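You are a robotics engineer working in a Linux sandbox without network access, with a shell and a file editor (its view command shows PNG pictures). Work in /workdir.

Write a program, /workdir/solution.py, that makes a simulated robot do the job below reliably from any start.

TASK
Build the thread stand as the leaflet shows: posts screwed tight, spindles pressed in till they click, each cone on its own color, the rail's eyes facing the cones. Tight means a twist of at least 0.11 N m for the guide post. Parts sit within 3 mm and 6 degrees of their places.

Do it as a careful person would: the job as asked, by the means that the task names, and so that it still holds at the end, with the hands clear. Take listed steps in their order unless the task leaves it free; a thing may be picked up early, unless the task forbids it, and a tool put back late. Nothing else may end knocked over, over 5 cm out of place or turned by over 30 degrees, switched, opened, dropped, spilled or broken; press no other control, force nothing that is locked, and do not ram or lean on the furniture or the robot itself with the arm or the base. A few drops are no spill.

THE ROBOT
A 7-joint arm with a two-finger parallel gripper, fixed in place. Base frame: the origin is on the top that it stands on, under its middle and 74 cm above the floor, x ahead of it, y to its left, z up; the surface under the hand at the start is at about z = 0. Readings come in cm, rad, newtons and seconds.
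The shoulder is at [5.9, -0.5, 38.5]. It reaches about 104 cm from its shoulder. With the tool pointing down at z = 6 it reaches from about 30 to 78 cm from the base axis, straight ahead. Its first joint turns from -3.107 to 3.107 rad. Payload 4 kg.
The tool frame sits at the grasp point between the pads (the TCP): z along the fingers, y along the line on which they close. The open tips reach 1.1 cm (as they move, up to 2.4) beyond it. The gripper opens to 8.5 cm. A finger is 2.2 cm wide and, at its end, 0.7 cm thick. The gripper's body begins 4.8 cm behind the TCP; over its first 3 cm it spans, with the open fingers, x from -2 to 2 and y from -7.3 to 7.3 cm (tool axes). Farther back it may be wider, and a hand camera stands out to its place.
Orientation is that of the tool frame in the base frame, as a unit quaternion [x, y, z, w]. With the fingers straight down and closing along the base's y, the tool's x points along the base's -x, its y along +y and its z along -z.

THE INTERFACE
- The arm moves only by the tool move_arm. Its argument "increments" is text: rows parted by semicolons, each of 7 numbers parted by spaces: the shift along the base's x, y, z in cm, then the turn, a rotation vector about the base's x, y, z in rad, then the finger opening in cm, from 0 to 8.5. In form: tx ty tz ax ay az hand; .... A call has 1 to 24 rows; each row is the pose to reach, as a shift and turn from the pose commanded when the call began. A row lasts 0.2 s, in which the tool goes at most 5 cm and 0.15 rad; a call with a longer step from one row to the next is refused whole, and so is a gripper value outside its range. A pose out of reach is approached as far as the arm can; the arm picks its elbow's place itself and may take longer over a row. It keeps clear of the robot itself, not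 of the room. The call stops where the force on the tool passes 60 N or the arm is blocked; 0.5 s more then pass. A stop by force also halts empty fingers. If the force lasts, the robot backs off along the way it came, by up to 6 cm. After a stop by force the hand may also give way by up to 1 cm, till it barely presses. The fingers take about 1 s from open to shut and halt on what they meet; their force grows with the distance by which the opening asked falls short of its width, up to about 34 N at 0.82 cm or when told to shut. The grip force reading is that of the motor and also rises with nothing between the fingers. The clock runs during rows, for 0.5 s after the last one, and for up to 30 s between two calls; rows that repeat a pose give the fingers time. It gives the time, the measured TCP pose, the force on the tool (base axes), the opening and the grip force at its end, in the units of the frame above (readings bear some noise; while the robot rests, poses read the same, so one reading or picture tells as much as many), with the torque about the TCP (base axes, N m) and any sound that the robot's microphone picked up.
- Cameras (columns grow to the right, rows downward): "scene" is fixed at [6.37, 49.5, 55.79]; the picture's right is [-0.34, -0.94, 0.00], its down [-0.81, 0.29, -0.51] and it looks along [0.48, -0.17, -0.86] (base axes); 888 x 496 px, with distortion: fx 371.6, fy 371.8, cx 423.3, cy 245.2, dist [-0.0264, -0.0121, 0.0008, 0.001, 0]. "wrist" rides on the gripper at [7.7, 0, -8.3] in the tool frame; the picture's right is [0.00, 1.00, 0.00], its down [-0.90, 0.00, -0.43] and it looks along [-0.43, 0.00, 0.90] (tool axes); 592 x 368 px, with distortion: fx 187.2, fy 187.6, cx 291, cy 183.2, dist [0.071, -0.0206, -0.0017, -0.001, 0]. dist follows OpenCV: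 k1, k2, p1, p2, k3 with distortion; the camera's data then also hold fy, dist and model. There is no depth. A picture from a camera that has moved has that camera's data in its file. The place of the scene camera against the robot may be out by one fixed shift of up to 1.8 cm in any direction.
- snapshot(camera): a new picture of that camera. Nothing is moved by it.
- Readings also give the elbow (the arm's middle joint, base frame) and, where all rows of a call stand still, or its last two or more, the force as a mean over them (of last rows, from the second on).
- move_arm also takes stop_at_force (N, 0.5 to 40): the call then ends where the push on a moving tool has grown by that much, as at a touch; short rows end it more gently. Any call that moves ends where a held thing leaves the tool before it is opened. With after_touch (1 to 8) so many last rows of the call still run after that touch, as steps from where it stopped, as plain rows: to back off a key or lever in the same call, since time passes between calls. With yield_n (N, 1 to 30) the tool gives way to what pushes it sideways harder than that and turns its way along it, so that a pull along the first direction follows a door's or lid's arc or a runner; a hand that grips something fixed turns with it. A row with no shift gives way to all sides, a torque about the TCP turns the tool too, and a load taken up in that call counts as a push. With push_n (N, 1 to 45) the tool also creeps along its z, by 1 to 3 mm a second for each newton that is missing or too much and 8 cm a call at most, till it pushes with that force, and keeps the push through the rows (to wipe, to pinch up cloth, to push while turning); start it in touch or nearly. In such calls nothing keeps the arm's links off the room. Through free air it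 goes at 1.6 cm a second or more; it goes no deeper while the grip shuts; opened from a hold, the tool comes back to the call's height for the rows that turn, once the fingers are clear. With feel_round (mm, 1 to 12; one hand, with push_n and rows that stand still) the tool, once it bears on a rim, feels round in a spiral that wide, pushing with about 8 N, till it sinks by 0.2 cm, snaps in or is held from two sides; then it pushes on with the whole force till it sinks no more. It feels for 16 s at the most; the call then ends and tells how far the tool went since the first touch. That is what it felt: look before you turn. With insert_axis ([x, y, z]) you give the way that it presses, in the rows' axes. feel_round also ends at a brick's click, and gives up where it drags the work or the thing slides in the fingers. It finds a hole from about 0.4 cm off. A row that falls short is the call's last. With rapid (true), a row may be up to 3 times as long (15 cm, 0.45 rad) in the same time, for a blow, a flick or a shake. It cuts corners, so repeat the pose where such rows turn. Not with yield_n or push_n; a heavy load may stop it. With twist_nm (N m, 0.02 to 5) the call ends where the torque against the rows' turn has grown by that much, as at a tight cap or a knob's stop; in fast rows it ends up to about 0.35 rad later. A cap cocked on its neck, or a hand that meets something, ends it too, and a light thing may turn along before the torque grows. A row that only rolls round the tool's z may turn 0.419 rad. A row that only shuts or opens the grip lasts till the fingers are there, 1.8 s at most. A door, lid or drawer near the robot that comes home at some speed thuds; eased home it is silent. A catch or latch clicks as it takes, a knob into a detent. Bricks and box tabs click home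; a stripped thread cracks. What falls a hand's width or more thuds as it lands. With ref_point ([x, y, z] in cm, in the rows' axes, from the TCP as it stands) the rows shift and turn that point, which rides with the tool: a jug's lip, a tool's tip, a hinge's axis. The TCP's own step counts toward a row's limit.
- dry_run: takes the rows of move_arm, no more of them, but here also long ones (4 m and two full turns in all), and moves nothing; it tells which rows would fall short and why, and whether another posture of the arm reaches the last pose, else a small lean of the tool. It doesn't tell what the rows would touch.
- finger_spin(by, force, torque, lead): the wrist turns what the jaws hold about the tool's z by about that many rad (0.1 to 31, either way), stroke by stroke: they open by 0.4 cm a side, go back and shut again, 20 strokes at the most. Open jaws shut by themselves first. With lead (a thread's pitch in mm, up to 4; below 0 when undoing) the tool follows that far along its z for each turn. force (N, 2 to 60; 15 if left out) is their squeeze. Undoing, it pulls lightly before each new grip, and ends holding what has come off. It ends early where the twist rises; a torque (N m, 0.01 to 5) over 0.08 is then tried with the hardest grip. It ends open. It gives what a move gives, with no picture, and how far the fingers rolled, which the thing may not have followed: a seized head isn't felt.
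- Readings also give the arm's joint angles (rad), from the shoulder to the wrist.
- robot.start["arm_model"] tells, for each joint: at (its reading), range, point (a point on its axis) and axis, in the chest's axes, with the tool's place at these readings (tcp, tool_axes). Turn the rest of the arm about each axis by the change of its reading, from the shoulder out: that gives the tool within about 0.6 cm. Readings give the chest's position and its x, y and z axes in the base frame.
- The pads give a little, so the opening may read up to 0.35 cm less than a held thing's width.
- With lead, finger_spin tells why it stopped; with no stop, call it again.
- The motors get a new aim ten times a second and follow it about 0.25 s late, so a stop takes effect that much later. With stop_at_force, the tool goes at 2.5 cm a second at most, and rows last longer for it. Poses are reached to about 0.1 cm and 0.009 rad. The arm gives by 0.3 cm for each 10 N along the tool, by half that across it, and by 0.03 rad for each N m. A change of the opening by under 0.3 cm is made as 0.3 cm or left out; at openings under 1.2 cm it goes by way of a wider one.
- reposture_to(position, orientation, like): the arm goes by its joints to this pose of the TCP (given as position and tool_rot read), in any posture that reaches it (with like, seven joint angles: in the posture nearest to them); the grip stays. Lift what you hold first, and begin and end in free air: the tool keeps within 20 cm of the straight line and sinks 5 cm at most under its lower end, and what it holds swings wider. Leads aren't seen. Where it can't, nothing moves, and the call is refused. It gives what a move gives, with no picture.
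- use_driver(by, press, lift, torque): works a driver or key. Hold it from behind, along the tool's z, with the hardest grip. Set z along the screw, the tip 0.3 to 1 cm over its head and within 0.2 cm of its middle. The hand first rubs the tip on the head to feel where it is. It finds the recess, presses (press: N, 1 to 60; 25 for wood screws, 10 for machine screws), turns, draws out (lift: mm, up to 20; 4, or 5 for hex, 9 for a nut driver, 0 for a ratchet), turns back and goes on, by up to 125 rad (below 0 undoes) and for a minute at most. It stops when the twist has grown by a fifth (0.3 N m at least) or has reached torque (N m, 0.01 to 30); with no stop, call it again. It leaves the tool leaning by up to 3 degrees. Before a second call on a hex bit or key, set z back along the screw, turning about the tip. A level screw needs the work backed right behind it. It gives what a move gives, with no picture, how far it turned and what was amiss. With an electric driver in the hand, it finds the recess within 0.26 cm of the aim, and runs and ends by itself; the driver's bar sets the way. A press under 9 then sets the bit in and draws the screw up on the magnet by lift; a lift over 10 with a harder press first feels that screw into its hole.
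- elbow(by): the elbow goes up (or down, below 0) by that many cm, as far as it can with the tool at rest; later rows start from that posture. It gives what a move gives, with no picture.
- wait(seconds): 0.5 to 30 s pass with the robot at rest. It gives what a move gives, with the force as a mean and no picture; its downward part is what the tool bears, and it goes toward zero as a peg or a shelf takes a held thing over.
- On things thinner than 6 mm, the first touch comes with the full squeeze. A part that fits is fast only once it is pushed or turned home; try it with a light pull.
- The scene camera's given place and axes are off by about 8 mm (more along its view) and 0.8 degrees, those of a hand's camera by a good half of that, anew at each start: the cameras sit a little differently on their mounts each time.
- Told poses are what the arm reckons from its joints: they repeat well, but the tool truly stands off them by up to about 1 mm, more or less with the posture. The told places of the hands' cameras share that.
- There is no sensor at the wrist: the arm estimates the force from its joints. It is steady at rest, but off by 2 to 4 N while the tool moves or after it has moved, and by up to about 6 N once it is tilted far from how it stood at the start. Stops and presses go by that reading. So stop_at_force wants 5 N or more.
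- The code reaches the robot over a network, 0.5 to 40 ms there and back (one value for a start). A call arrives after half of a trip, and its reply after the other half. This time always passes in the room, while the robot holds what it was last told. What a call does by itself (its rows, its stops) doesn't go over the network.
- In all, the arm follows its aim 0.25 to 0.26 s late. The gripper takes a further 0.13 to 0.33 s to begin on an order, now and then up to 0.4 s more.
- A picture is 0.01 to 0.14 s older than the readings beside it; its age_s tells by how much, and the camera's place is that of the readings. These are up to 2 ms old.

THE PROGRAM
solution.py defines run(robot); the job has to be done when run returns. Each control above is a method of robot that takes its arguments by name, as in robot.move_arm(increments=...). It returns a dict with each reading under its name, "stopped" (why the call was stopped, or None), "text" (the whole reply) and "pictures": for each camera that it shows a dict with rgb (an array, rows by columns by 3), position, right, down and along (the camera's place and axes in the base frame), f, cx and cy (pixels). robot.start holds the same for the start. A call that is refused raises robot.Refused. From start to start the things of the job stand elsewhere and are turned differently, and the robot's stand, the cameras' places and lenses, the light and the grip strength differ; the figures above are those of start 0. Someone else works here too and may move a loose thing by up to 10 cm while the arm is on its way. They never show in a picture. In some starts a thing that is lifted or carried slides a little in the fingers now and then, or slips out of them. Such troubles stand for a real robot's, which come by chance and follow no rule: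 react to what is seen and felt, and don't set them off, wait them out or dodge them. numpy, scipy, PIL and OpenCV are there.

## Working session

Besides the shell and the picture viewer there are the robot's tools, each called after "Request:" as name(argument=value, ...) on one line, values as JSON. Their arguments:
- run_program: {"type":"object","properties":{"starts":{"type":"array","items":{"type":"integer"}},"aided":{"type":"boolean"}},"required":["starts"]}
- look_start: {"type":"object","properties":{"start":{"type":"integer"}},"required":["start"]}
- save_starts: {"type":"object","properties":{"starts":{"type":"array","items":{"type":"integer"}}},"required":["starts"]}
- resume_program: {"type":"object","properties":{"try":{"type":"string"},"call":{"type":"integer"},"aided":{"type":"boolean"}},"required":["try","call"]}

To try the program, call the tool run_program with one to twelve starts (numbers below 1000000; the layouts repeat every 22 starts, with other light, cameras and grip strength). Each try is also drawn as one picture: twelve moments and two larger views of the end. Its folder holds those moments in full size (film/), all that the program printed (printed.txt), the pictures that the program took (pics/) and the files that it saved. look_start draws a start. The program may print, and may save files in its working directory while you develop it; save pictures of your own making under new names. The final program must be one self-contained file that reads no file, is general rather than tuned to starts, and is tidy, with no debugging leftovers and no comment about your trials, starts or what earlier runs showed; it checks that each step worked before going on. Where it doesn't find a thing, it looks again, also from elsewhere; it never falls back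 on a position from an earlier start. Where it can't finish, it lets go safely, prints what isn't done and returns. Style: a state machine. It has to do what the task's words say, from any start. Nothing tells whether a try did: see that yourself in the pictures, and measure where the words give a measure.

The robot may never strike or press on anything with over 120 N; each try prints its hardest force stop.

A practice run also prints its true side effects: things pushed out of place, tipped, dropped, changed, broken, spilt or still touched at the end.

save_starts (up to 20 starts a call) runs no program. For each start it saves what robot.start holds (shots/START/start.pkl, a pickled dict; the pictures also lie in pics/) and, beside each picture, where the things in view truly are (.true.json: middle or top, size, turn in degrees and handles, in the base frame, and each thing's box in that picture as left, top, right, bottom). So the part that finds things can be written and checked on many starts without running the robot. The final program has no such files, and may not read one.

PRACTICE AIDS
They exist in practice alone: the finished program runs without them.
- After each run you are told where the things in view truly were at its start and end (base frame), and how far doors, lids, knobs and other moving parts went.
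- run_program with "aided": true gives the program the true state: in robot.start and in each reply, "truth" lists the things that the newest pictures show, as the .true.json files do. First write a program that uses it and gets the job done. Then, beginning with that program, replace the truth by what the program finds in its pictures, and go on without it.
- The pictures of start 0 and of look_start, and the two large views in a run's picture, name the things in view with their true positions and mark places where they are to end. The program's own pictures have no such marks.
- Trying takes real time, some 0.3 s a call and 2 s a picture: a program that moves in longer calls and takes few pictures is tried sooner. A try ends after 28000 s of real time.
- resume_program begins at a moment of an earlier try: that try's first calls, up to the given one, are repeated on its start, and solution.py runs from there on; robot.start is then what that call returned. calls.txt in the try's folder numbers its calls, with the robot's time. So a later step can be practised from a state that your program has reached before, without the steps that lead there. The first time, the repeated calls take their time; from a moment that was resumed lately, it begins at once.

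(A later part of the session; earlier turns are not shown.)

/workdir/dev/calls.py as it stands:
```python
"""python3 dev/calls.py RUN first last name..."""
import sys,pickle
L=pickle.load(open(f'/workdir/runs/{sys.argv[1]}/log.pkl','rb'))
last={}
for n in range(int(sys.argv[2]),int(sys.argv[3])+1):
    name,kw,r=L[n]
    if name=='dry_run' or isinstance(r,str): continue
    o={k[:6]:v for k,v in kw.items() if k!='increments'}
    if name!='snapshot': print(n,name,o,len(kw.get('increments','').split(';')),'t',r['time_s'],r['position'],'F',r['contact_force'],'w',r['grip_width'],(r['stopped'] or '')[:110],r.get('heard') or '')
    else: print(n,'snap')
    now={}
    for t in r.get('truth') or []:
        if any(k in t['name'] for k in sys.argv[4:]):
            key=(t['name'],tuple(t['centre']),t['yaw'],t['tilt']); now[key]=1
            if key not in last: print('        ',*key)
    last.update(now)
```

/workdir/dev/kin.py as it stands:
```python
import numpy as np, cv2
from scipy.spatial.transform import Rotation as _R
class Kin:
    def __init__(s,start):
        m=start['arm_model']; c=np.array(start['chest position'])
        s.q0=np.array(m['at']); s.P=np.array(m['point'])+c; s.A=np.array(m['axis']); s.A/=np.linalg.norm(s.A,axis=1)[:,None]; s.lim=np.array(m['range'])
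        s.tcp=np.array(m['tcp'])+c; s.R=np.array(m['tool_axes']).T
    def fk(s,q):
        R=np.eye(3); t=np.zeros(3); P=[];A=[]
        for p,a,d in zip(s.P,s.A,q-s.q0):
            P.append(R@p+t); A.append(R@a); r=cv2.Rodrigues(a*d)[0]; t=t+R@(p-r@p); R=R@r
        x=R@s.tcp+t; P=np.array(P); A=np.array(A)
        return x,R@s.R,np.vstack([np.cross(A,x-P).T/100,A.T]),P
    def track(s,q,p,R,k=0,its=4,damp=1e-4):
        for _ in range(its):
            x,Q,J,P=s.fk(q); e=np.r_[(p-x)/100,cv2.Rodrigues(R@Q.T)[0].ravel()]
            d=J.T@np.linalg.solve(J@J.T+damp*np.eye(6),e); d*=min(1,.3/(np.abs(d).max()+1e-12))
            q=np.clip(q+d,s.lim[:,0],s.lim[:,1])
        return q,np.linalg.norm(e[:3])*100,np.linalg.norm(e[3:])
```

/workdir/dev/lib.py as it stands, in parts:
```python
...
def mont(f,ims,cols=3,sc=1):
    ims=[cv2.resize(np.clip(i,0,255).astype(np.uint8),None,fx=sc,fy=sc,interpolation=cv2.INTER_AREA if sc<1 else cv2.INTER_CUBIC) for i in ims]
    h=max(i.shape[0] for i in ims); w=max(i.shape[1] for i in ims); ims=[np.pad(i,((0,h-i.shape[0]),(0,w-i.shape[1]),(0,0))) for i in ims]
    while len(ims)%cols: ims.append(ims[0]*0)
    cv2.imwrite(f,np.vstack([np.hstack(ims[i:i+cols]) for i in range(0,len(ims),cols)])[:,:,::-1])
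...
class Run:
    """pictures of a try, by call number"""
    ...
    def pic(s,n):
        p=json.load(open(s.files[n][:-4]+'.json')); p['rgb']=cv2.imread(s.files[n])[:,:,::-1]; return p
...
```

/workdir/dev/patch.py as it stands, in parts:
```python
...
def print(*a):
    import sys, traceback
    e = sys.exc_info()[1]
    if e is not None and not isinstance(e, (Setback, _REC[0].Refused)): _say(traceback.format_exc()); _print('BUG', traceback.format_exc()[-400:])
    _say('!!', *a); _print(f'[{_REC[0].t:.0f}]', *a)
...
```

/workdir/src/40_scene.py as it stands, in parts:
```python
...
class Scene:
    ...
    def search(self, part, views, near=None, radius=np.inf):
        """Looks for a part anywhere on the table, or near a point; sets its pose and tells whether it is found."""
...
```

```bash
cd /workdir && export OMP_NUM_THREADS=1 && (for s in 11 12 13 14; do python3 dev/mock.py all $s 0.2; done > /tmp/m2.txt 2>&1 &) ; sleep 1; echo ok
```

```text
ok
```

Request:
run_program(starts=[7,1,44,45,65,59,60,50,5,8,13,62], aided=true)

```text
start 7: the program ran to its end; ended at 650 s after 268 calls; force stops 0; side effects: none; picture: runs/021_start7/film.png
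truly, at the start (base frame, cm): thread stand base middle [38.7, 41.7, 3.2], turned 134.0 degrees; quilting cone middle [11.2, 70.2, 6.0], turned 125.0 degrees; quilting cone middle [23.7, 67.1, 6.0], turned 17.0 degrees; quilting cone middle [41.5, 68.8, 6.0], turned 75.0 degrees; thread guide rail middle [51.9, 53.2, 2.0], turned -26.0 degrees; round pincushion middle [29.4, 82.9, 3.4], turned -10.0 degrees; cone spindle middle [64.0, 34.3, 5.6], turned -45.0 degrees; cone spindle middle [58.7, 29.0, 5.6], turned -45.0 degrees; cone spindle middle [53.4, 23.7, 5.6], turned -45.0 degrees; guide post middle [66.1, 23.7, 9.3], turned -45.0 degrees; guide post middle [59.8, 17.3, 9.3], turned -45.0 degrees; thread stand leaflet middle [15.2, 25.6, 13.3], turned 126.0 degrees; thread stand project board middle [42.1, 47.7, 1.4], turned 135.0 degrees; red cloth weight middle [26.5, -14.2, 5.0], turned -45.0 degrees; folded baby t-shirt middle [24.2, -16.5, 3.0], turned -44.0 degrees
truly, at the end (base frame, cm): thread stand base middle [38.7, 41.7, 3.2], turned 134.0 degrees; quilting cone middle [48.6, 35.1, 8.6], turned 81.0 degrees; quilting cone middle [42.8, 41.1, 8.6], turned -33.0 degrees; quilting cone middle [36.9, 47.0, 8.6], turned 165.0 degrees; thread guide rail middle [38.5, 36.9, 19.1], turned 134.0 degrees; round pincushion middle [31.3, 52.2, 6.0], turned -99.0 degrees; guide post middle [30.7, 43.5, 11.9], turned 1.0 degrees; thread stand project board middle [42.1, 47.7, 1.4], turned 135.0 degrees; thread stand leaflet middle [15.2, 25.6, 13.3], turned 126.0 degrees
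[90] carry: the guide post slipped out of the fingers
guide@244 guide@408 spind@437 spind@466 spind@492 pink@521 yello@548 blue@577 pincu@603 rail@644 [650] The thread stand is built.
real 3135s cpu 67s calls 268 robot 650 {'snapshot': 104, 'dry_run': 106, 'move_arm': 1124, 'finger_spin': 1586, 'elbow': 13}

start 1: the program ran to its end; ended at 671 s after 280 calls; force stops 0; side effects: none; picture: runs/021_start1/film.png
truly, at the start (base frame, cm): thread stand base middle [37.4, 40.5, 3.2], turned 135.0 degrees; quilting cone middle [1.7, 77.0, 2.2], turned 31.0 degrees; quilting cone middle [9.7, 60.2, 6.0], turned -157.0 degrees; quilting cone middle [32.9, 73.3, 6.0], turned 85.0 degrees; thread guide rail middle [48.7, 51.9, 2.0], turned 135.0 degrees; round pincushion middle [20.2, 80.4, 3.4], turned 100.0 degrees; cone spindle middle [62.5, 30.4, 5.6], turned -45.0 degrees; cone spindle middle [57.3, 25.1, 5.6], turned -45.0 degrees; cone spindle middle [52.0, 19.7, 5.6], turned -45.0 degrees; guide post middle [64.7, 19.8, 9.3], turned -45.0 degrees; guide post middle [58.4, 13.4, 9.3], turned -45.0 degrees
truly, at the end (base frame, cm): thread stand base middle [37.4, 40.5, 3.2], turned 135.0 degrees; quilting cone middle [47.3, 34.1, 8.6], turned -95.0 degrees; quilting cone middle [41.5, 39.9, 8.6], turned 173.0 degrees; quilting cone middle [35.6, 45.8, 8.6], turned 130.0 degrees; thread guide rail middle [37.3, 35.8, 19.1], turned 135.0 degrees; round pincushion middle [29.8, 50.9, 6.0], turned 25.0 degrees; guide post middle [29.3, 42.2, 11.9], turned 1.0 degrees; guide post middle [43.8, 27.8, 11.9], turned -29.0 degrees; thread stand project board middle [40.6, 43.7, 1.4], turned 135.0 degrees; thread stand leaflet middle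 [12.2, 23.1, 13.3], turned 125.0 degrees
guide@217 guide@366 spind@397 spind@425 spind@451 pink@541 yello@570 blue@596 pincu@622 rail@666 [671] The thread stand is built.
real 3107s cpu 75s calls 280 robot 671 {'snapshot': 107, 'dry_run': 121, 'move_arm': 1188, 'elbow': 27, 'finger_spin': 1423}

start 44: the program ran to its end; ended at 837 s after 465 calls; force stops 0; side effects: none; picture: runs/021_start44/film.png
truly, at the start (base frame, cm): thread stand base middle [35.4, 42.0, 3.2], turned -37.0 degrees; quilting cone middle [33.7, 74.4, 6.0], turned -74.0 degrees; quilting cone middle [13.0, 56.8, 6.0], turned 27.0 degrees; quilting cone middle [7.6, 66.3, 6.0], turned 170.0 degrees; thread guide rail middle [57.1, 48.7, 2.0], turned -81.0 degrees; round pincushion middle [13.7, 75.7, 3.4], turned -57.0 degrees; cone spindle middle [63.4, 36.6, 5.6], turned -44.0 degrees; cone spindle middle [58.3, 31.2, 5.6], turned -44.0 degrees; cone spindle middle [53.1, 25.8, 5.6], turned -44.0 degrees; guide post middle [65.8, 26.1, 9.3], turned -44.0 degrees; guide post middle [59.6, 19.6, 9.3], turned -44.0 degrees; thread stand leaflet middle [14.3, 29.1, 13.3], turned 132.0 degrees; thread stand project board middle [41.2, 49.6, 1.4], turned 136.0 degrees; red cloth weight middle [26.5, -14.2, 5.0], turned -45.0 degrees
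truly, at the end (base frame, cm): thread stand base middle [35.4, 42.1, 3.2], turned -37.0 degrees; quilting cone middle [24.5, 46.8, 8.6], turned -60.0 degrees; quilting cone middle [31.3, 41.9, 8.6], turned 13.0 degrees; quilting cone middle [37.9, 37.1, 8.6], turned 125.0 degrees; thread guide rail middle [34.8, 46.8, 19.1], turned -37.0 degrees; round pincushion middle [44.5, 32.8, 6.0], turned -146.0 degrees; cone spindle middle [24.7, 46.9, 6.8], turned -160.0 degrees; guide post middle [43.6, 41.6, 11.9], turned -13.0 degrees; guide post middle [27.2, 53.7, 11.9], turned 2.0 degrees; thread stand leaflet middle [14.3, 29.1, 13.3], turned 132.0 degrees; thread stand project board middle [41.3, 49.6, 1.4], turned 136.0 degrees
guide@217 guide@381 spind@410 spind@441 [457] carry: the spindle slipped out of the fingers
[488] grip: the fingers closed on 0.0 cm, not on the spindle
spind@560 pink@588 yello@617 blue@646 pincu@675 rail@832 [837] The thread stand is built.
real 3938s cpu 82s calls 465 robot 837 {'snapshot': 162, 'dry_run': 121, 'move_arm': 1824, 'finger_spin': 1593, 'elbow': 16}

start 45: the program ran to its end; ended at 780 s after 369 calls; force stops 0; side effects: none; picture: runs/021_start45/film.png
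truly, at the start (base frame, cm): thread stand base middle [37.4, 40.6, 3.2], turned 135.0 degrees; quilting cone middle [1.7, 77.0, 2.2], turned 31.0 degrees; quilting cone middle [9.7, 60.2, 6.0], turned -157.0 degrees; quilting cone middle [32.9, 73.3, 6.0], turned 85.0 degrees; thread guide rail middle [48.6, 51.9, 2.0], turned 135.0 degrees; round pincushion middle [20.1, 80.4, 3.4], turned 100.0 degrees; cone spindle middle [62.5, 30.4, 5.6], turned -45.0 degrees; cone spindle middle [57.2, 25.1, 5.6], turned -45.0 degrees; cone spindle middle [52.0, 19.8, 5.6], turned -45.0 degrees; guide post middle [64.7, 19.8, 9.3], turned -45.0 degrees; guide post middle [58.4, 13.4, 9.3], turned -45.0 degrees; thread stand leaflet middle [12.2, 23.1, 13.3], turned 125.0 degrees; thread stand project board middle [40.5, 43.8, 1.4], turned 135.0 degrees
truly, at the end (base frame, cm): thread stand base middle [37.4, 40.6, 3.2], turned 135.0 degrees; quilting cone middle [47.3, 34.1, 8.6], turned -92.0 degrees; quilting cone middle [41.5, 40.0, 8.6], turned 160.0 degrees; quilting cone middle [35.6, 45.8, 8.6], turned 127.0 degrees; thread guide rail middle [37.3, 35.9, 19.1], turned 135.0 degrees; round pincushion middle [29.6, 51.0, 6.0], turned 28.0 degrees; cone spindle middle [47.3, 34.2, 6.8], turned -30.0 degrees; guide post middle [29.3, 42.2, 11.9], turned -33.0 degrees; guide post middle [43.8, 27.9, 11.9], turned -30.0 degrees; thread stand project board middle [40.5, 43.8, 1.4], turned 135.0 degrees; thread stand leaflet middle [12.2, 23.1, 13.3], turned 125.0 degrees
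guide@214 [230] carry: the guide post slipped out of the fingers
guide@410 spind@440 spind@468 spind@494 pink@580 [598] carry: the yellow cone slipped out of the fingers
yello@632 blue@658 [674] carry: the pincushion slipped out of the fingers
pincu@717 [734] the rail is not seen where it was
rail@775 [780] The thread stand is built.
real 3394s cpu 83s calls 369 robot 780 {'snapshot': 128, 'dry_run': 137, 'move_arm': 1487, 'finger_spin': 1388, 'elbow': 9}

start 65: the program ran to its end; ended at 852 s after 397 calls; force stops 0; side effects: none; picture: runs/021_start65/film.png
truly, at the start (base frame, cm): thread stand base middle [31.8, 44.5, 3.2], turned 135.0 degrees; quilting cone middle [23.4, 82.0, 6.0], turned 144.0 degrees; quilting cone middle [5.7, 64.7, 6.0], turned 71.0 degrees; quilting cone middle [13.2, 71.7, 6.0], turned -51.0 degrees; thread guide rail middle [44.7, 53.8, 2.0], turned -30.0 degrees; round pincushion middle [28.8, 66.7, 3.4], turned 88.0 degrees; cone spindle middle [56.9, 34.3, 5.6], turned -45.0 degrees; cone spindle middle [51.6, 29.0, 5.6], turned -45.0 degrees; cone spindle middle [46.3, 23.7, 5.6], turned -45.0 degrees; guide post middle [59.0, 23.7, 9.3], turned -45.0 degrees; guide post middle [52.7, 17.3, 9.3], turned -45.0 degrees; thread stand leaflet middle [15.3, 20.6, 13.3], turned 134.0 degrees; yellow baby t-shirt middle [-33.4, 32.1, 3.6], its own corners (two of the hem, then the upper outer ends) [[-29.0, 31.1, 0.5], [-34.7, 25.5, 0.6], [-39.4, 38.9, 0.5], [-25.9, 35.2, 0.6]], the middle of its top edge [-30.8, 37.1, 1.0], 23% lying open; shallow basket middle [-32.9, 32.2, 3.0], turned -45.0 degrees; thread stand project board middle [35.0, 47.7, 1.4], turned 135.0 degrees
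truly, at the end (base frame, cm): thread stand base middle [31.8, 44.5, 3.2], turned 135.0 degrees; quilting cone middle [41.7, 38.1, 8.6], turned 49.0 degrees; quilting cone middle [35.8, 44.0, 8.6], turned 50.0 degrees; quilting cone middle [30.1, 49.8, 8.6], turned -81.0 degrees; thread guide rail middle [31.7, 39.8, 19.1], turned 135.0 degrees; round pincushion middle [24.1, 55.1, 6.0], turned 88.0 degrees; guide post middle [23.7, 46.3, 11.9], turned 3.0 degrees; guide post middle [38.1, 31.8, 11.9], turned -29.0 degrees; thread stand project board middle [35.0, 47.7, 1.4], turned 135.0 degrees; thread stand leaflet middle [15.3, 20.6, 13.3], turned 134.0 degrees
guide@214 guide@364 spind@394 [410] carry: the spindle slipped out of the fingers
spind@509 spind@603 [618] carry: the pink cone slipped out of the fingers
[662] the pink cone is not in its seat
pink@695 [713] carry: the yellow cone slipped out of the fingers
yello@750 blue@776 pincu@800 rail@846 [852] The thread stand is built.
real 3677s cpu 84s calls 397 robot 852 {'snapshot': 137, 'dry_run': 132, 'move_arm': 1693, 'finger_spin': 1439, 'elbow': 21}

start 59: the program ran to its end; ended at 654 s after 272 calls; force stops 0; side effects: none; picture: runs/021_start59/film.png
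truly, at the start (base frame, cm): thread stand base middle [46.1, 40.0, 3.2], turned 122.0 degrees; quilting cone middle [30.5, 66.2, 6.0], turned -156.0 degrees; quilting cone middle [19.6, 48.0, 6.0], turned -173.0 degrees; quilting cone middle [34.0, 80.7, 6.0], turned -126.0 degrees; thread guide rail middle [49.5, 61.6, 2.0], turned -46.0 degrees; round pincushion middle [13.3, 63.6, 3.4], turned -163.0 degrees; cone spindle middle [67.5, 30.8, 5.6], turned -45.0 degrees; cone spindle middle [62.2, 25.5, 5.6], turned -45.0 degrees; cone spindle middle [56.9, 20.2, 5.6], turned -45.0 degrees; guide post middle [69.6, 20.2, 9.3], turned -45.0 degrees; guide post middle [63.3, 13.8, 9.3], turned -45.0 degrees; thread stand leaflet middle [16.8, 26.9, 13.3], turned 134.0 degrees; thread stand project board middle [45.6, 44.2, 1.4], turned 135.0 degrees
truly, at the end (base frame, cm): thread stand base middle [46.0, 40.0, 3.2], turned 123.0 degrees; quilting cone middle [54.2, 31.7, 8.6], turned 174.0 degrees; quilting cone middle [49.8, 38.6, 8.6], turned 143.0 degrees; quilting cone middle [45.5, 45.6, 8.6], turned -81.0 degrees; thread guide rail middle [44.9, 35.5, 19.1], turned 123.0 degrees; round pincushion middle [40.7, 51.9, 6.0], turned 168.0 degrees; cone spindle middle [54.3, 31.7, 6.8], turned -30.0 degrees; guide post middle [38.5, 43.4, 11.9], turned 3.0 degrees; guide post middle [49.5, 26.2, 11.9], turned -30.0 degrees; thread stand project board middle [45.6, 44.2, 1.4], turned 135.0 degrees; thread stand leaflet middle [16.8, 26.9, 13.3], turned 134.0 degrees
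guide@229 guide@383 spind@410 spind@436 spind@461 pink@489 yello@519 blue@547 pincu@575 rail@649 [654] The thread stand is built.
real 3157s cpu 69s calls 272 robot 654 {'snapshot': 105, 'dry_run': 108, 'move_arm': 1103, 'finger_spin': 1584, 'elbow': 4}

start 60: the program ran to its end; ended at 483 s after 238 calls; force stops 0; side effects: none; picture: runs/021_start60/film.png
truly, at the start (base frame, cm): thread stand base middle [37.7, 40.2, 3.2], turned 135.0 degrees; quilting cone middle [16.2, 77.4, 6.0], turned -70.0 degrees; quilting cone middle [33.9, 60.4, 6.0], turned 36.0 degrees; quilting cone middle [10.0, 59.6, 6.0], turned -8.0 degrees; thread guide rail middle [40.5, 66.7, 2.0], turned 137.0 degrees; round pincushion middle [21.8, 57.8, 3.4], turned -76.0 degrees; cone spindle middle [62.8, 29.9, 5.6], turned -45.0 degrees; cone spindle middle [57.5, 24.6, 5.6], turned -45.0 degrees; cone spindle middle [52.2, 19.3, 5.6], turned -45.0 degrees; guide post middle [64.9, 19.3, 9.3], turned -45.0 degrees; guide post middle [58.6, 12.9, 9.3], turned -45.0 degrees; thread stand leaflet middle [16.7, 20.7, 13.3], turned 136.0 degrees; thread stand project board middle [40.9, 43.4, 1.4], turned 135.0 degrees
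truly, at the end (base frame, cm): thread stand base middle [37.7, 40.2, 3.2], turned 135.0 degrees; quilting cone middle [16.2, 77.4, 6.0], turned -70.0 degrees; quilting cone middle [33.9, 60.4, 6.0], turned 36.0 degrees; quilting cone middle [10.0, 59.6, 6.0], turned -8.0 degrees; thread guide rail middle [40.5, 66.7, 2.0], turned 137.0 degrees; round pincushion middle [21.8, 57.8, 3.4], turned -76.0 degrees; cone spindle middle [62.8, 29.9, 5.6], turned -45.0 degrees; cone spindle middle [57.5, 24.6, 5.6], turned -45.0 degrees; cone spindle middle [52.2, 19.3, 5.6], turned -45.0 degrees; guide post middle [44.1, 27.5, 11.9], turned -27.0 degrees; guide post middle [58.8, 21.7, 2.2], turned 140.0 degrees; thread stand project board middle [40.9, 43.4, 1.4], turned 135.0 degrees; thread stand leaflet middle [16.7, 20.7, 13.3], turned 136.0 degrees
[88] the guide post has slid in the fingers
guide@262 [275] make_plan: there is no way to grip the guide post
[292] make_plan: there is no way to grip the guide post
[308] make_plan: there is no way to grip the guide post
[321] make_plan: there is no way to grip the guide post
[338] make_plan: there is no way to grip the guide post
[355] make_plan: there is no way to grip the guide post
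[372] make_plan: there is no way to grip the guide post
[387] make_plan: there is no way to grip the guide post
[401] make_plan: there is no way to grip the guide post
[418] make_plan: there is no way to grip the guide post
[434] make_plan: there is no way to grip the guide post
[448] make_plan: there is no way to grip the guide post
[466] make_plan: there is no way to grip the guide post
[483] Not done: a guide post screwed onto its stud; a spindle pressed into the blue ring; a spindle pressed into the yellow ring; a spindle pressed into the pink ring; the pink cone on its spindle; the yellow cone on its spindle; the blue cone on its spindle; the pincushion in the brass ring; the rail on the posts' pins
real 2246s cpu 104s calls 238 robot 483 {'snapshot': 104, 'dry_run': 125, 'move_arm': 893, 'finger_spin': 853}

start 50: the program ran to its end; ended at 662 s after 271 calls; force stops 0; side effects: none; picture: runs/021_start50/film.png
truly, at the start (base frame, cm): thread stand base middle [42.8, 38.2, 3.2], turned -41.0 degrees; quilting cone middle [17.9, 52.1, 6.0], turned -163.0 degrees; quilting cone middle [24.6, 60.5, 6.0], turned 70.0 degrees; quilting cone middle [40.3, 59.1, 6.0], turned 38.0 degrees; thread guide rail middle [58.2, 48.8, 2.0], turned 106.0 degrees; round pincushion middle [24.7, 75.1, 3.4], turned -166.0 degrees; cone spindle middle [67.5, 30.8, 5.6], turned -45.0 degrees; cone spindle middle [62.2, 25.5, 5.6], turned -45.0 degrees; cone spindle middle [56.9, 20.2, 5.6], turned -45.0 degrees; guide post middle [69.6, 20.2, 9.3], turned -45.0 degrees; guide post middle [63.3, 13.8, 9.3], turned -45.0 degrees; thread stand leaflet middle [16.8, 25.9, 13.3], turned 142.0 degrees; thread stand project board middle [45.6, 44.2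, 1.4], turned 135.0 degrees
truly, at the end (base frame, cm): thread stand base middle [42.8, 38.2, 3.2], turned -41.0 degrees; quilting cone middle [32.5, 43.9, 8.6], turned -178.0 degrees; quilting cone middle [38.7, 38.6, 8.6], turned 7.0 degrees; quilting cone middle [44.9, 33.1, 8.6], turned 22.0 degrees; thread guide rail middle [42.5, 43.0, 19.1], turned -41.0 degrees; round pincushion middle [51.3, 28.4, 6.0], turned 63.0 degrees; guide post middle [35.6, 50.5, 11.9], turned 1.0 degrees; guide post middle [51.0, 37.1, 11.9], turned -15.0 degrees; thread stand project board middle [45.6, 44.2, 1.4], turned 135.0 degrees; thread stand leaflet middle [16.8, 25.9, 13.3], turned 142.0 degrees
guide@224 guide@381 spind@410 spind@439 spind@471 pink@495 yello@521 blue@547 [568] carry: the pincushion slipped out of the fingers
pincu@611 rail@656 [662] The thread stand is built.
real 3269s cpu 71s calls 271 robot 662 {'snapshot': 92, 'dry_run': 132, 'move_arm': 1169, 'finger_spin': 1622, 'elbow': 19}

start 5: the program ran to its end; ended at 643 s after 311 calls; force stops 0; side effects: none; picture: runs/021_start5/film.png
truly, at the start (base frame, cm): thread stand base middle [40.4, 43.0, 3.2], turned 135.0 degrees; quilting cone middle [21.9, 84.9, 6.0], turned -129.0 degrees; quilting cone middle [19.2, 48.0, 6.0], turned 109.0 degrees; quilting cone middle [36.1, 72.3, 6.0], turned -151.0 degrees; thread guide rail middle [51.8, 54.2, 2.0], turned 135.0 degrees; round pincushion middle [44.6, 70.8, 3.4], turned 144.0 degrees; cone spindle middle [65.4, 32.6, 5.6], turned -45.0 degrees; cone spindle middle [60.1, 27.3, 5.6], turned -45.0 degrees; cone spindle middle [54.7, 22.0, 5.6], turned -45.0 degrees; guide post middle [67.5, 22.0, 9.3], turned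 -45.0 degrees; guide post middle [61.0, 15.6, 9.3], turned -45.0 degrees; thread stand leaflet middle [14.4, 28.8, 13.3], turned 129.0 degrees
truly, at the end (base frame, cm): thread stand base middle [40.4, 43.0, 3.2], turned 135.0 degrees; quilting cone middle [50.3, 36.5, 8.6], turned 95.0 degrees; quilting cone middle [44.4, 42.4, 8.6], turned 79.0 degrees; quilting cone middle [38.8, 48.4, 8.6], turned -92.0 degrees; thread guide rail middle [40.2, 38.3, 19.1], turned 134.0 degrees; round pincushion middle [32.8, 53.6, 6.0], turned 99.0 degrees; cone spindle middle [50.2, 36.6, 6.8], turned -31.0 degrees; guide post middle [32.4, 44.8, 11.9], turned 0.0 degrees; guide post middle [46.7, 30.3, 11.9], turned -27.0 degrees; thread stand project board middle [43.6, 46.2, 1.4], turned 135.0 degrees; thread stand leaflet middle [14.4, 28.8, 13.3], turned 129.0 degrees
guide@213 guide@361 spind@389 spind@418 spind@443 pink@474 yello@504 blue@532 pincu@557 rail@638 [643] The thread stand is built.
real 3186s cpu 74s calls 311 robot 643 {'snapshot': 125, 'dry_run': 103, 'move_arm': 1244, 'finger_spin': 1440, 'elbow': 11}

start 8: the program ran to its end; ended at 825 s after 407 calls; force stops 0; side effects: none; picture: runs/021_start8/film.png
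truly, at the start (base frame, cm): thread stand base middle [32.8, 45.2, 3.2], turned 136.0 degrees; quilting cone middle [8.4, 71.8, 6.0], turned -8.0 degrees; quilting cone middle [13.4, 49.3, 6.0], turned -127.0 degrees; quilting cone middle [27.9, 79.4, 6.0], turned 175.0 degrees; thread guide rail middle [42.9, 58.3, 2.0], turned 156.0 degrees; round pincushion middle [32.0, 70.7, 3.4], turned 116.0 degrees; cone spindle middle [58.0, 35.2, 5.6], turned -44.0 degrees; cone spindle middle [52.7, 29.9, 5.6], turned -44.0 degrees; cone spindle middle [47.5, 24.5, 5.6], turned -44.0 degrees; guide post middle [60.2, 24.6, 9.3], turned -44.0 degrees; guide post middle [53.9, 18.2, 9.3], turned -44.0 degrees; thread stand leaflet middle [17.2, 19.0, 13.3], turned 130.0 degrees
truly, at the end (base frame, cm): thread stand base middle [32.7, 45.0, 3.2], turned 136.0 degrees; quilting cone middle [8.4, 71.8, 6.0], turned -8.0 degrees; quilting cone middle [13.4, 49.3, 6.0], turned -127.0 degrees; quilting cone middle [27.9, 79.4, 6.0], turned 175.0 degrees; thread guide rail middle [42.9, 58.3, 2.0], turned 156.0 degrees; round pincushion middle [32.0, 70.7, 3.4], turned 116.0 degrees; cone spindle middle [36.8, 44.5, 6.8], turned -48.0 degrees; cone spindle middle [36.5, 57.8, 2.0], turned -115.0 degrees; cone spindle middle [30.9, 50.2, 6.8], turned -14.0 degrees; guide post middle [24.6, 46.6, 11.9], turned -3.0 degrees; guide post middle [39.3, 32.4, 11.9], turned -26.0 degrees; thread stand project board middle [35.9, 48.4, 1.4], turned 136.0 degrees; thread stand leaflet middle [17.2, 19.0, 13.3], turned 130.0 degrees
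guide@215 [228] the guide post has slid in the fingers
guide@391 [408] carry: the spindle slipped out of the fingers
[423] the spindle is not seen where it was
spind@468 [481] carry: the spindle slipped out of the fingers
[503] make_plan: there is no way to grip the spindle
spind@628 [638] make_plan: there is no way to grip the spindle
[652] make_plan: there is no way to grip the spindle
[667] make_plan: there is no way to grip the spindle
[681] make_plan: there is no way to grip the spindle
[696] make_plan: there is no way to grip the spindle
[710] make_plan: there is no way to grip the spindle
[725] make_plan: there is no way to grip the spindle
[738] make_plan: there is no way to grip the spindle
[754] make_plan: there is no way to grip the spindle
[768] make_plan: there is no way to grip the spindle
[783] make_plan: there is no way to grip the spindle
[796] make_plan: there is no way to grip the spindle
[811] make_plan: there is no way to grip the spindle
[825] Not done: a spindle pressed into the pink ring; the pink cone on its spindle; the yellow cone on its spindle; the blue cone on its spindle; the pincushion in the brass ring; the rail on the posts' pins
real 3516s cpu 130s calls 407 robot 825 {'snapshot': 145, 'dry_run': 142, 'move_arm': 1482, 'elbow': 9, 'finger_spin': 1425}

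start 13: the program ran to its end; ended at 606 s after 255 calls; force stops 0; side effects: none; picture: runs/021_start13/film.png
truly, at the start (base frame, cm): thread stand base middle [43.2, 41.0, 3.2], turned 136.0 degrees; quilting cone middle [18.2, 71.0, 6.0], turned -179.0 degrees; quilting cone middle [33.1, 80.9, 6.0], turned 64.0 degrees; quilting cone middle [46.5, 53.4, 6.0], turned -153.0 degrees; thread guide rail middle [60.4, 42.8, 2.0], turned -39.0 degrees; round pincushion middle [24.4, 75.7, 3.4], turned 141.0 degrees; cone spindle middle [68.4, 31.0, 5.6], turned -44.0 degrees; cone spindle middle [63.2, 25.6, 5.6], turned -44.0 degrees; cone spindle middle [58.0, 20.3, 5.6], turned -44.0 degrees; guide post middle [70.7, 20.4, 9.3], turned -44.0 degrees; guide post middle [64.4, 14.0, 9.3], turned -44.0 degrees; thread stand leaflet middle [25.0, 19.9, 13.3], turned 131.0 degrees; thread stand project board middle [46.4, 44.2, 1.4], turned 136.0 degrees
truly, at the end (base frame, cm): thread stand base middle [43.2, 41.0, 3.2], turned 136.0 degrees; quilting cone middle [53.1, 34.7, 8.6], turned -149.0 degrees; quilting cone middle [47.4, 40.5, 8.6], turned -26.0 degrees; quilting cone middle [41.4, 46.2, 8.6], turned -153.0 degrees; thread guide rail middle [43.1, 36.2, 19.1], turned 136.0 degrees; round pincushion middle [35.5, 51.4, 6.0], turned 96.0 degrees; guide post middle [35.1, 42.6, 11.9], turned 1.0 degrees; guide post middle [49.7, 28.3, 11.9], turned -29.0 degrees; thread stand project board middle [46.4, 44.2, 1.4], turned 136.0 degrees; thread stand leaflet middle [25.0, 19.9, 13.3], turned 131.0 degrees
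guide@212 guide@361 spind@393 spind@422 spind@448 pink@479 yello@508 blue@532 pincu@553 rail@600 [606] The thread stand is built.
real 2985s cpu 66s calls 255 robot 606 {'snapshot': 92, 'dry_run': 98, 'move_arm': 1088, 'finger_spin': 1482}

start 62: the program ran to its end; ended at 686 s after 297 calls; force stops 0; side effects: none; picture: runs/021_start62/film.png
truly, at the start (base frame, cm): thread stand base middle [45.9, 38.4, 3.2], turned 136.0 degrees; quilting cone middle [55.3, 57.7, 6.0], turned 137.0 degrees; quilting cone middle [17.3, 58.5, 6.0], turned 115.0 degrees; quilting cone middle [43.1, 68.6, 6.0], turned -152.0 degrees; thread guide rail middle [44.7, 22.3, 2.0], turned -46.0 degrees; round pincushion middle [43.2, 58.0, 3.4], turned -133.0 degrees; cone spindle middle [71.2, 28.6, 5.6], turned -44.0 degrees; cone spindle middle [66.0, 23.2, 5.6], turned -44.0 degrees; cone spindle middle [60.7, 17.8, 5.6], turned -44.0 degrees; guide post middle [73.5, 18.0, 9.3], turned -44.0 degrees; guide post middle [67.2, 11.5, 9.3], turned -44.0 degrees; thread stand leaflet middle [21.3, 24.6, 13.3], turned 136.0 degrees
truly, at the end (base frame, cm): thread stand base middle [45.9, 38.3, 3.2], turned 136.0 degrees; quilting cone middle [55.9, 32.1, 8.6], turned 42.0 degrees; quilting cone middle [49.9, 37.8, 8.6], turned 85.0 degrees; quilting cone middle [44.0, 43.5, 8.6], turned -93.0 degrees; thread guide rail middle [45.9, 33.6, 19.1], turned 136.0 degrees; round pincushion middle [38.1, 48.6, 6.0], turned -133.0 degrees; guide post middle [37.8, 39.9, 11.9], turned 0.0 degrees; guide post middle [52.5, 25.7, 11.9], turned -28.0 degrees; thread stand project board middle [49.0, 41.6, 1.4], turned 136.0 degrees; thread stand leaflet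 middle [21.3, 24.6, 13.3], turned 136.0 degrees
[90] carry: the guide post slipped out of the fingers
guide@248 guide@396 spind@427 spind@455 spind@483 pink@511 yello@541 blue@570 pincu@592 rail@681 [686] The thread stand is built.
real 3288s cpu 74s calls 297 robot 686 {'snapshot': 107, 'dry_run': 113, 'move_arm': 1300, 'elbow': 21, 'finger_spin': 1510}
```

```bash
cd /workdir; grep RESULT /tmp/m2.txt | cut -c1-260 | grep -v " OK " ; grep -c RESULT /tmp/m2.txt; export OMP_NUM_THREADS=1; (python3 dev/replay.py 021_start60 021_start44 021_start45 021_start7 021_start1 021_start59 > /tmp/rp1.txt 2>&1 &); (python3 dev/replay.py 021_start8 021_start65 021_start5 021_start50 021_start13 021_start62 > /tmp/rp2.txt 2>&1 &); sed -n 24,75p runs/021_start60/trace.txt | cut -c1-190; python3 dev/calls.py 021_start60 38 56 post | cut -c1-200
```

```text
RESULT 2 12 FAIL 3 the blue cone on its spindle gap (-0.81, 'blue cone', 333) dry 67 q6 0.36 ['slip blue cone up z8.6']
RESULT 8 13 FAIL 1 a spindle pressed into the blue ring gap (-0.8, 'pink cone', 470) dry 113 q6 0.21 ['slip guide post lying z2.2', 'slip guide post lying z3.1', 'slip spindle lying z4.6', 'slip spindle lying z3.8', 'slip spindle lying z4.6', 'slip pink cone l
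RESULT 26 14 FAIL 1 the rail on the posts' pins gap (0.32, 'ground', 223) dry 72 q6 0.38 ['slip rail lying z4.5']
48
   base [0.0697, 0.467, -0.3084, -0.0015, -0.0031, -0.0032] [41.8  39.75  3.85] 134.94 [-0.    0.12 -0.05]
== choose #33 t=73  q=[-0.4  1.4  0.8  1.1  0.8]
== make_plan #33 t=73 guide post q=[-0.4  1.4  0.8  1.1  0.8]
   plan roll 47 tilt 1 hold [ 0.   0.  12.8] -> seated True [44.04 27.56  4.25] roll 39 tilt 0
== approach #33 t=73 guide post q=[-0.4  1.4  0.8  1.1  0.8]
   base True [41.77 39.72  3.85] 134.94 [-0.03  0.09 -0.05]
   measure #37 guide post q=0.73 at [58.59 13.17  9.29] err [-0.01  0.27 -0.01] tilt 0.1/0
== grip #37 t=81 guide post q=[-0.4  1.4  0.3  1.   0.6]
   #39 move_a {'stop_a': 12} [58.61, 13.13, 14.07] F [0.4, -1.4, 1.3] w 3.6   
== lift #40 t=87 guide post q=[-0.3  1.5  0.3  0.8  0.6]
   held #42 q=0.61 slid [-0.31 -0.08  3.48] [-0.02  3.4  -0.01] at [58.36 12.96  9.31] err [-0.04  0.06 -1.59] tilt 3.5/1
!! the guide post has slid in the fingers
   #43 move_a {'stop_a': 7} [58.62, 13.15, 17.4] F [-0.4, 0.7, 2.3] w 1.77 stopped in row 3: the force on the tool changed by as much a  
== inspect #45 t=92 guide post q=[-0.4  1.4  0.3  1.   0.6]
   base True [41.78 39.73  3.85] 134.93 [-0.02  0.1  -0.05]
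   measure #52 guide post q=0.00 at [57.03 13.68  9.29] err [-7.87 -5.62 -0.01] tilt 1.6/0
   search guide post True at [58.76 21.72  2.18] err [-0.04  0.02 -0.02] tilt 90.4/90 yaw 50.4/140.0
   measure #55 guide post q=0.67 at [58.76 21.78  2.11] err [-0.04  0.08 -0.09] tilt 90.2/90 yaw 50.5/140.0
== choose #55 t=104 guide post q=[-0.5  1.4  0.8  0.9  1.3]
== make_plan #55 t=104 guide post q=[-0.5  1.4  0.8  0.9  1.3]
   plan roll 42 tilt 1 hold [ 0.   0.  12.8] -> seated True [44.02 27.54  4.25] roll 39 tilt 0
== approach #55 t=104 guide post q=[-0.5  1.4  0.8  0.9  1.3]
   base True [41.78 39.72  3.85] 134.97 [-0.02  0.09 -0.05]
   measure #59 guide post q=0.74 at [64.91 19.47  9.3 ] err [ 0.01  0.17 -0.  ] tilt 0.5/0
== grip #59 t=110 guide post q=[-0.4  1.   0.3  1.3  0.5]
   #61 move_a {'stop_a': 12} [64.91, 19.42, 14.04] F [0.2, 0.0, 0.4] w 3.69   
== lift #62 t=116 guide post q=[-0.4  1.1  0.4  1.1  0.5]
   held #64 q=0.60 slid [ 0.08 -0.06 -0.03] [-0.14  2.    0.01] at [64.87 19.55 12.73] err [ 0.07  0.25 -0.07] tilt 2.8/1
== carry #64 t=117 guide post q=[-0.4  1.1  0.3  1.1  0.5]
== align #66 t=122 guide post q=[-0.5  1.7  0.4  0.8  0.3]
   held #67 q=0.71 slid [-0.1  -0.05 -0.06] [-0.07 -0.45  0.  ] at [43.95 27.42 14.85] err [-0.05  0.12 -0.05] tilt 0.2/0
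   base True [41.78 39.75  3.85] 134.94 [-0.02  0.12 -0.05]
== sink #68 t=123 guide post q=[-0.5  1.7  0.4  0.8  0.3]
   #69 move_a {'stop_a': 9} [44.14, 27.6, 17.06] F [1.4, 0.2, 2.3] w 1.8 stopped in row 9: the force on the tool changed by as much a  
   sunk -> screw h=0.46 off [-0.06  0.02]
== screw #69 t=125 guide post q=[-0.5  1.7  0.4  0.8  0.3]
   #70 finger {'by': 31, 'lead': 1.0, 'torque': 0.25} [44.06, 27.48, 16.83] F [1.7, -0.6, 1.3] w 2.64   16.93
   #71 finger {'by': 31, 'lead': 1.0, 'torque': 0.25} [44.11, 27.47, 16.79] F [0.9, -0.5, 1.2] w 2.64 the twist at the wrist rose to the torque asked for  8.308
== release #71 t=259 guide post q=[ 0.   1.8 -0.   0.7 -0.6]
== verify #74 t=262 guide post q=[ 0.   1.7 -0.   0.9 -0.6]
   base True [41.76 39.76  3.85] 134.92 [-0.04  0.13 -0.05]
   measure #74 guide post q=0.77 at [44.   27.57 11.89] err [-0.1   0.07 -0.01] tilt 0.2/0
   seated True off [ 0. -0.]
== choose #74 t=262 guide post q=[ 0.   1.7 -0.   0.9 -0.6]
== accept #74 t=262 guide post q=[ 0.   1.7 -0.   0.9 -0.6]
== choose #74 t=262 guide post q=[ 0.   1.7 -0.   0.9 -0.6]
== inspect #74 t=262 guide post q=[ 0.   1.7 -0.   0.9 -0.6]
   base True [41.77 39.76  3.85] 134.83 [-0.03  0.14 -0.05]
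   measure #81 guide post q=0.75 at [58.73 21.77  2.14] err [-0.07  0.07 -0.06] tilt 90.1/90 yaw 50.2/140.0
   measure #85 guide post q=0.75 at [58.76 21.81  2.14] err [-0.04  0.11 -0.06] tilt 90.3/90 yaw 50.4/140.0
== choose #85 t=275 guide post q=[-0.4  1.4  0.7  0.9  1.4]
== make_plan #85 t=275 guide post q=[-0.4  1.4  0.7  0.9  1.4]
38 move_arm {} 4 t 82.7 [58.6, 13.15, 19.09] F [0.5, -0.5, 1.4] w 3.6  
         guide post (64.9, 19.3, 9.3) -45.0 0
         guide post (58.6, 12.9, 9.3) -45.0 0
39 move_arm {'stop_a': 12} 11 t 85.4 [58.61, 13.13, 14.07] F [0.4, -1.4, 1.3] w 3.6  
40 move_arm {} 2 t 87.1 [58.62, 13.13, 14.08] F [0.6, -1.6, 1.5] w 1.77  
         guide post (58.5, 13.0, 9.3) -45.0 0
41 move_arm {} 3 t 88.3 [58.6, 13.15, 17.59] F [-1.3, -0.3, 0.6] w 1.77  
         guide post (58.4, 12.9, 10.9) -41.0 1
42 snap
43 move_arm {'stop_a': 7} 16 t 89.8 [58.62, 13.15, 17.4] F [-0.4, 0.7, 2.3] w 1.77 stopped in row 3: the force on the tool changed by as much as was asked; the commanded pose now lies on the ro 
         guide post (58.4, 12.9, 10.7) -41.0 1
44 move_arm {} 2 t 91.3 [58.62, 13.15, 17.4] F [0.0, 0.7, 1.7] w 3.04  
         guide post (58.9, 13.0, 10.6) -42.0 5
45 move_arm {} 3 t 92.5 [58.63, 13.11, 20.91] F [0.7, 2.2, -0.1] w 3.04  
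         guide post (64.8, 19.1, 9.3) -47.0 1
         guide post (59.0, 21.6, 2.2) 143.0 90
47 move_arm {} 4 t 93.8 [55.37, 7.96, 23.48] F [1.6, 1.1, 0.0] w 3.04  
         guide post (64.9, 19.3, 9.3) -47.0 0
         guide post (58.8, 21.7, 2.2) 140.0 90
48 move_arm {} 2 t 95.8 [55.38, 7.98, 23.46] F [1.6, 1.0, 0.2] w 8.53  
49 snap
51 move_arm {} 7 t 97.8 [56.7, 1.88, 19.85] F [1.7, 0.3, -0.4] w 8.53  
52 snap
54 move_arm {} 16 t 103.5 [59.53, 20.93, 13.89] F [0.3, -0.3, 2.0] w 8.53  
55 snap
56 move_arm {} 2 t 106.0 [59.55, 20.91, 13.92] F [0.2, -0.1, 2.0] w 3.63  
```

```bash
cd /workdir && python3 - <<'E'
exec(open('/workdir/dev/lib.py').read())
R=Run('021_start60'); R8=Run('021_start8'); ims=[R.pic(n)['rgb'] for n in (42,55,81,85)]
ns=sorted(R8.files); print(ns); ims+=[R8.pic(n)['rgb'] for n in ns[-5:-3]]
mont('/workdir/v/a.png',ims,3,.8)
E
grep -n "slipped\|no way\|plan roll\|search\|accept" runs/021_start8/trace.txt | cut -c1-170 | head -50
```

```text
[1, 4, 7, 10, 14, 17, 20, 23, 26, 29, 32, 37, 42, 45, 52, 56, 61, 65, 72, 76, 85, 89, 94, 102, 105, 109, 113, 116, 119, 123, 128, 131, 142, 146, 151, 159, 162, 165, 168, 171, 174, 179, 182, 185, 188, 191, 195, 200, 205, 213, 216, 219, 225, 230, 234, 239, 243, 254, 258, 261, 264, 269, 272, 275, 280, 283, 286, 291, 294, 297, 302, 305, 308, 313, 316, 319, 324, 327, 330, 335, 338, 341, 346, 349, 352, 357, 360, 363, 368, 371, 374, 379, 382, 385, 390, 393, 396, 401, 404, 407]
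3:   search pink cone True at [ 8.49 71.75  5.96] err [ 0.09 -0.05 -0.04] tilt 0.0/0
4:   search yellow cone True at [13.46 49.22  5.98] err [ 0.06 -0.08 -0.02] tilt 0.0/0
5:   search blue cone True at [27.99 79.36  5.97] err [ 0.09 -0.04 -0.03] tilt 0.0/0
6:   search rail True at [42.89 58.22  1.89] err [-0.01 -0.08 -0.11] tilt 90.1/0 yaw -23.8/156.0
7:   search guide post True at [60.22 24.62  9.27] err [ 0.02  0.02 -0.03] tilt 0.6/0
8:   search guide post True at [53.95 18.22  9.29] err [ 0.05  0.02 -0.01] tilt 0.6/0
9:   search spindle True at [58.07 35.17  5.47] err [ 0.07 -0.03 -0.13] tilt 0.3/0
10:   search spindle True at [47.55 24.46  5.49] err [ 0.05 -0.04 -0.11] tilt 0.1/0
11:   search spindle True at [52.8  29.82  5.47] err [ 0.1  -0.08 -0.13] tilt 0.3/0
12:   search pincushion True at [32.1  70.68  3.32] err [ 0.1  -0.02 -0.08] tilt 0.0/0
28:   plan roll 40 tilt 1 hold [ 0.   0.  12.8] -> seated True [39.33 32.51  4.33] roll 31 tilt 0
52:== accept #52 t=215 guide post q=[ 0.4  1.7 -0.3  0.9 -1.6]
55:   plan roll -39 tilt 1 hold [ 0.   0.  12.8] -> seated True [24.77 46.8   4.33] roll -38 tilt 0
79:   plan roll -38 tilt 0 hold [ 0.   0.  12.8] None
97:== accept #85 t=391 guide post q=[-0.   1.6  0.   1.  -0.7]
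100:   plan roll -33 tilt 0 hold [0.   0.   5.95] -> seated True [30.95 50.24  2.73] roll -34 tilt 0
110:!! carry: the spindle slipped out of the fingers
116:   search spindle True at [39.58 56.18  4.31] err [ 3.08 -1.62  2.31] tilt 8.4/94
119:   plan roll -53 tilt 8 hold [0.   0.   5.95] -> seated True [30.96 50.22  2.73] roll -49 tilt 0
128:   search spindle True at [36.57 57.71  2.02] err [ 0.07 -0.09  0.02] tilt 93.9/94 yaw 155.7/-115.0
131:   plan roll -30 tilt 0 hold [0.   0.   5.95] -> seated True [30.92 50.18  2.73] roll -34 tilt 0
158:== accept #142 t=468 spindle q=[ 0.1  1.4 -0.   0.9 -0.6]
161:   plan roll -34 tilt 0 hold [0.   0.   5.95] -> seated True [36.85 44.53  2.73] roll -25 tilt 0
171:!! carry: the spindle slipped out of the fingers
177:   search spindle True at [55.51 51.58  2.  ] err [ 0.11 -0.02  0.  ] tilt 93.2/94 yaw -169.3/-89.0
186:!! make_plan: there is no way to grip the spindle
200:   plan roll 107 tilt 27 hold [0.   1.95 2.3 ] -> seated False [ 3.63 59.8   2.29] roll -55 tilt 28
218:   plan roll 136 tilt 51 hold [0.   1.93 5.95] -> seated True [36.89 44.49  2.73] roll -35 tilt 42
240:   plan roll -40 tilt 0 hold [0.   0.   5.95] None
259:== accept #254 t=628 spindle q=[ 0.1  1.5 -0.1  0.8 -0.6]
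267:!! make_plan: there is no way to grip the spindle
276:!! make_plan: there is no way to grip the spindle
285:!! make_plan: there is no way to grip the spindle
294:!! make_plan: there is no way to grip the spindle
303:!! make_plan: there is no way to grip the spindle
312:!! make_plan: there is no way to grip the spindle
321:!! make_plan: there is no way to grip the spindle
330:!! make_plan: there is no way to grip the spindle
339:!! make_plan: there is no way to grip the spindle
348:!! make_plan: there is no way to grip the spindle
357:!! make_plan: there is no way to grip the spindle
366:!! make_plan: there is no way to grip the spindle
375:!! make_plan: there is no way to grip the spindle
```

View /workdir/v/a.png

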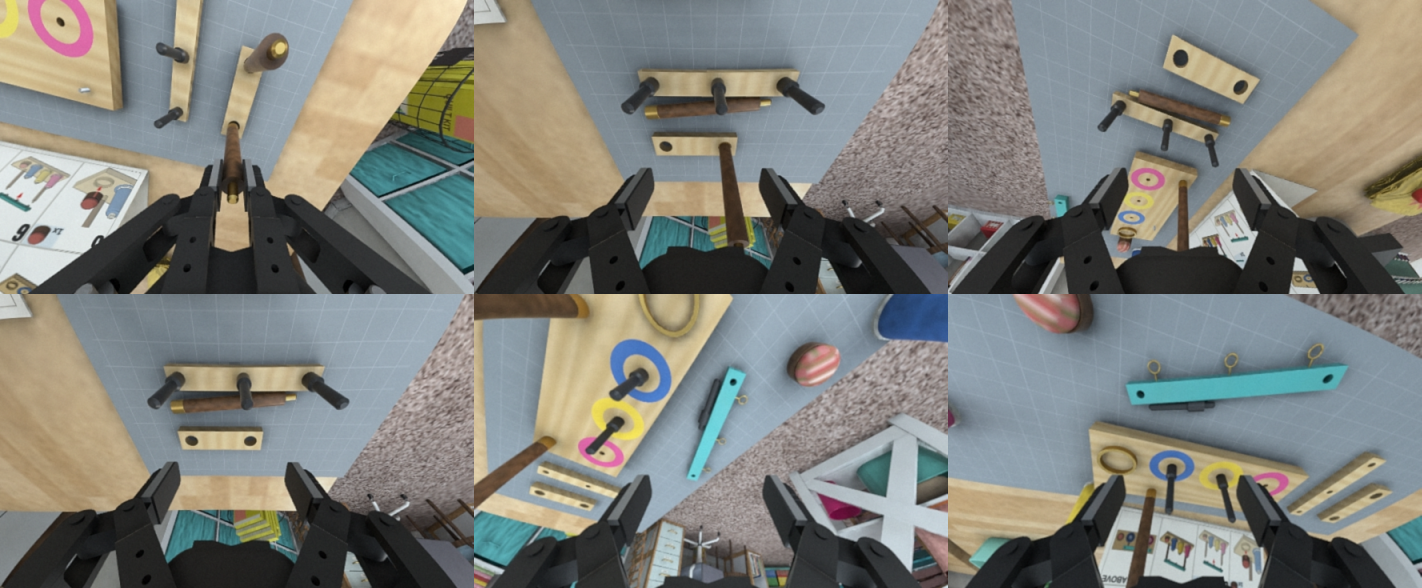

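```bash
cd /workdir && cat /tmp/rp1.txt /tmp/rp2.txt; python3 dev/slides.py 021; grep -h -A1 "== lift" runs/021_*/trace.txt | grep held | awk '{print}' | sed 's/  */ /g' | python3 -c "
import sys,re,numpy as np
for l in sys.stdin:
    v=[np.array(x.split(),float) for x in re.findall(r'\[([^\]]*)\]',l)]; q=float(re.search(r'q=(\S+)',l).group(1))
    if len(v)<4 or np.abs(v[3]).max()>.35 or q<.5 or np.abs(v[0]).max()>.5: print(l.strip()[:170])
"; grep -c "== lift" runs/021_*/trace.txt | tr '\n' ' '
```

```text
021_start44 #128 k=2 spindle slid [  0.2   0.5 -12.7] moved [-12.3   9.1   5.8] w 0.99 0.0 tilt 0 93 F [-0.2, 0.0, -1.1] [] stopped in row 10: t
021_start45 #63 k=2 post slid [ 5.  -9.9 -8. ] moved [-25.9  18.    7.1] w 1.78 0.0 tilt 0 0 F [1.2, -0.2, 0.4] [] stopped in row 17: t
021_start45 #234 k=2 cone slid [ -4.2   1.6 -11.5] moved [14.5 -5.4  9.5] w 4.66 2.48 tilt 0 0 F [2.6, -0.4, -0.8] [] stopped in row 11: t
021_start45 #288 k=2 pincushion slid [ 4.6  2.2 -5.1] moved [ 2.1 -6.5  3.3] w 4.37 1.26 tilt 0 130 F [0.9, 0.5, -0.2] [] stopped in row 6: th
021_start50 #202 k=2 pincushion slid [-0.7  0.  -9.4] moved [-0.2 -0.   7.5] w 4.36 0.99 tilt 0 0 F [-1.0, 0.1, -1.4] [] stopped in row 4: th
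021_start50 #224 k=3 pincushion slid [-0.   0.  -0.8] moved [ 10.4  -9.6 -10. ] w 4.31 4.31 tilt 0 2 F [-1.2, -0.5, -1.1] [] 
021_start60 #41 k=1 post slid [-0.1 -0.1 -1.9] moved [-0.   0.   3.5] w 1.77 1.77 tilt 0 1 F [-1.3, -0.3, 0.6] [] 
021_start62 #44 k=2 post slid [ 3.6 -2.3 -6.8] moved [-8.  11.3  4.6] w 1.8 0.0 tilt 1 0 F [0.5, -0.9, 0.9] [] stopped in row 9: th
021_start65 #104 k=2 spindle slid [ 0.3 -0.7 -6.2] moved [-10.4  20.5   1.7] w 0.99 0.0 tilt 0 94 F [0.1, -0.9, -0.4] [] stopped in row 13: t
021_start65 #231 k=2 cone slid [ -2.2   4.2 -11.4] moved [ 3.8 -9.   9.5] w 4.59 0.33 tilt 0 0 F [1.4, -0.9, 0.2] [] stopped in row 9: th
021_start65 #299 k=2 cone slid [ -4.    2.6 -11.3] moved [12.3 -8.5  9.3] w 4.65 1.85 tilt 0 0 F [0.3, 0.2, 0.3] [] stopped in row 11: t
021_start7 #43 k=2 post slid [ 3.5 -0.3 -8.1] moved [-9.3 13.9  4.5] w 1.76 0.0 tilt 0 0 F [0.0, -0.2, -1.0] [] stopped in row 11: t
021_start8 #60 k=1 post slid [-0.4  0.2 -2.2] moved [-0.   0.   3.5] w 1.76 1.76 tilt 0 3 F [-0.7, 0.5, -1.7] [] 
021_start8 #96 k=2 spindle slid [ 0.3  0.8 -7. ] moved [-22.5  22.1   2.7] w 1.01 0.0 tilt 0 94 F [0.2, 0.2, -0.9] [] stopped in row 16: t
021_start8 #153 k=2 spindle slid [  4.1   4.7 -10.4] moved [-9.2  4.   3.4] w 1.01 0.0 tilt 0 94 F [0.2, -1.2, -0.3] [] stopped in row 7: th
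130 grips
held #61 q=0.73 slid [-0.45 0.06 0.68] [ 0.54 6.16 -0.01] at [64.31 19.78 12.12] err [-0.29 0.08 -0.68] tilt 6.8/0
held #42 q=0.61 slid [-0.31 -0.08 3.48] [-0.02 3.4 -0.01] at [58.36 12.96 9.31] err [-0.04 0.06 -1.59] tilt 3.5/1
held #41 q=0.65 slid [-0.31 0.06 0.45] [-0.14 4.91 -0. ] at [59.7 17.01 12.42] err [-0.1 -0.29 -0.48] tilt 5.1/0
held #61 q=0.65 slid [-0.35 -0. 2.76] [-0.24 7.19 -0.01] at [59.95 24.75 10.06] err [ 0.15 -0.05 -0.64] tilt 7.7/3
runs/021_start1/trace.txt:11 runs/021_start13/trace.txt:10 runs/021_start44/trace.txt:11 runs/021_start45/trace.txt:14 runs/021_start5/trace.txt:10 runs/021_start50/trace.txt:11 runs/021_start59/trace.txt:11 runs/021_start60/trace.txt:2 runs/021_start62/trace.txt:12 runs/021_start65/trace.txt:15 runs/021_start7/trace.txt:11 runs/021_start8/trace.txt:7 
```

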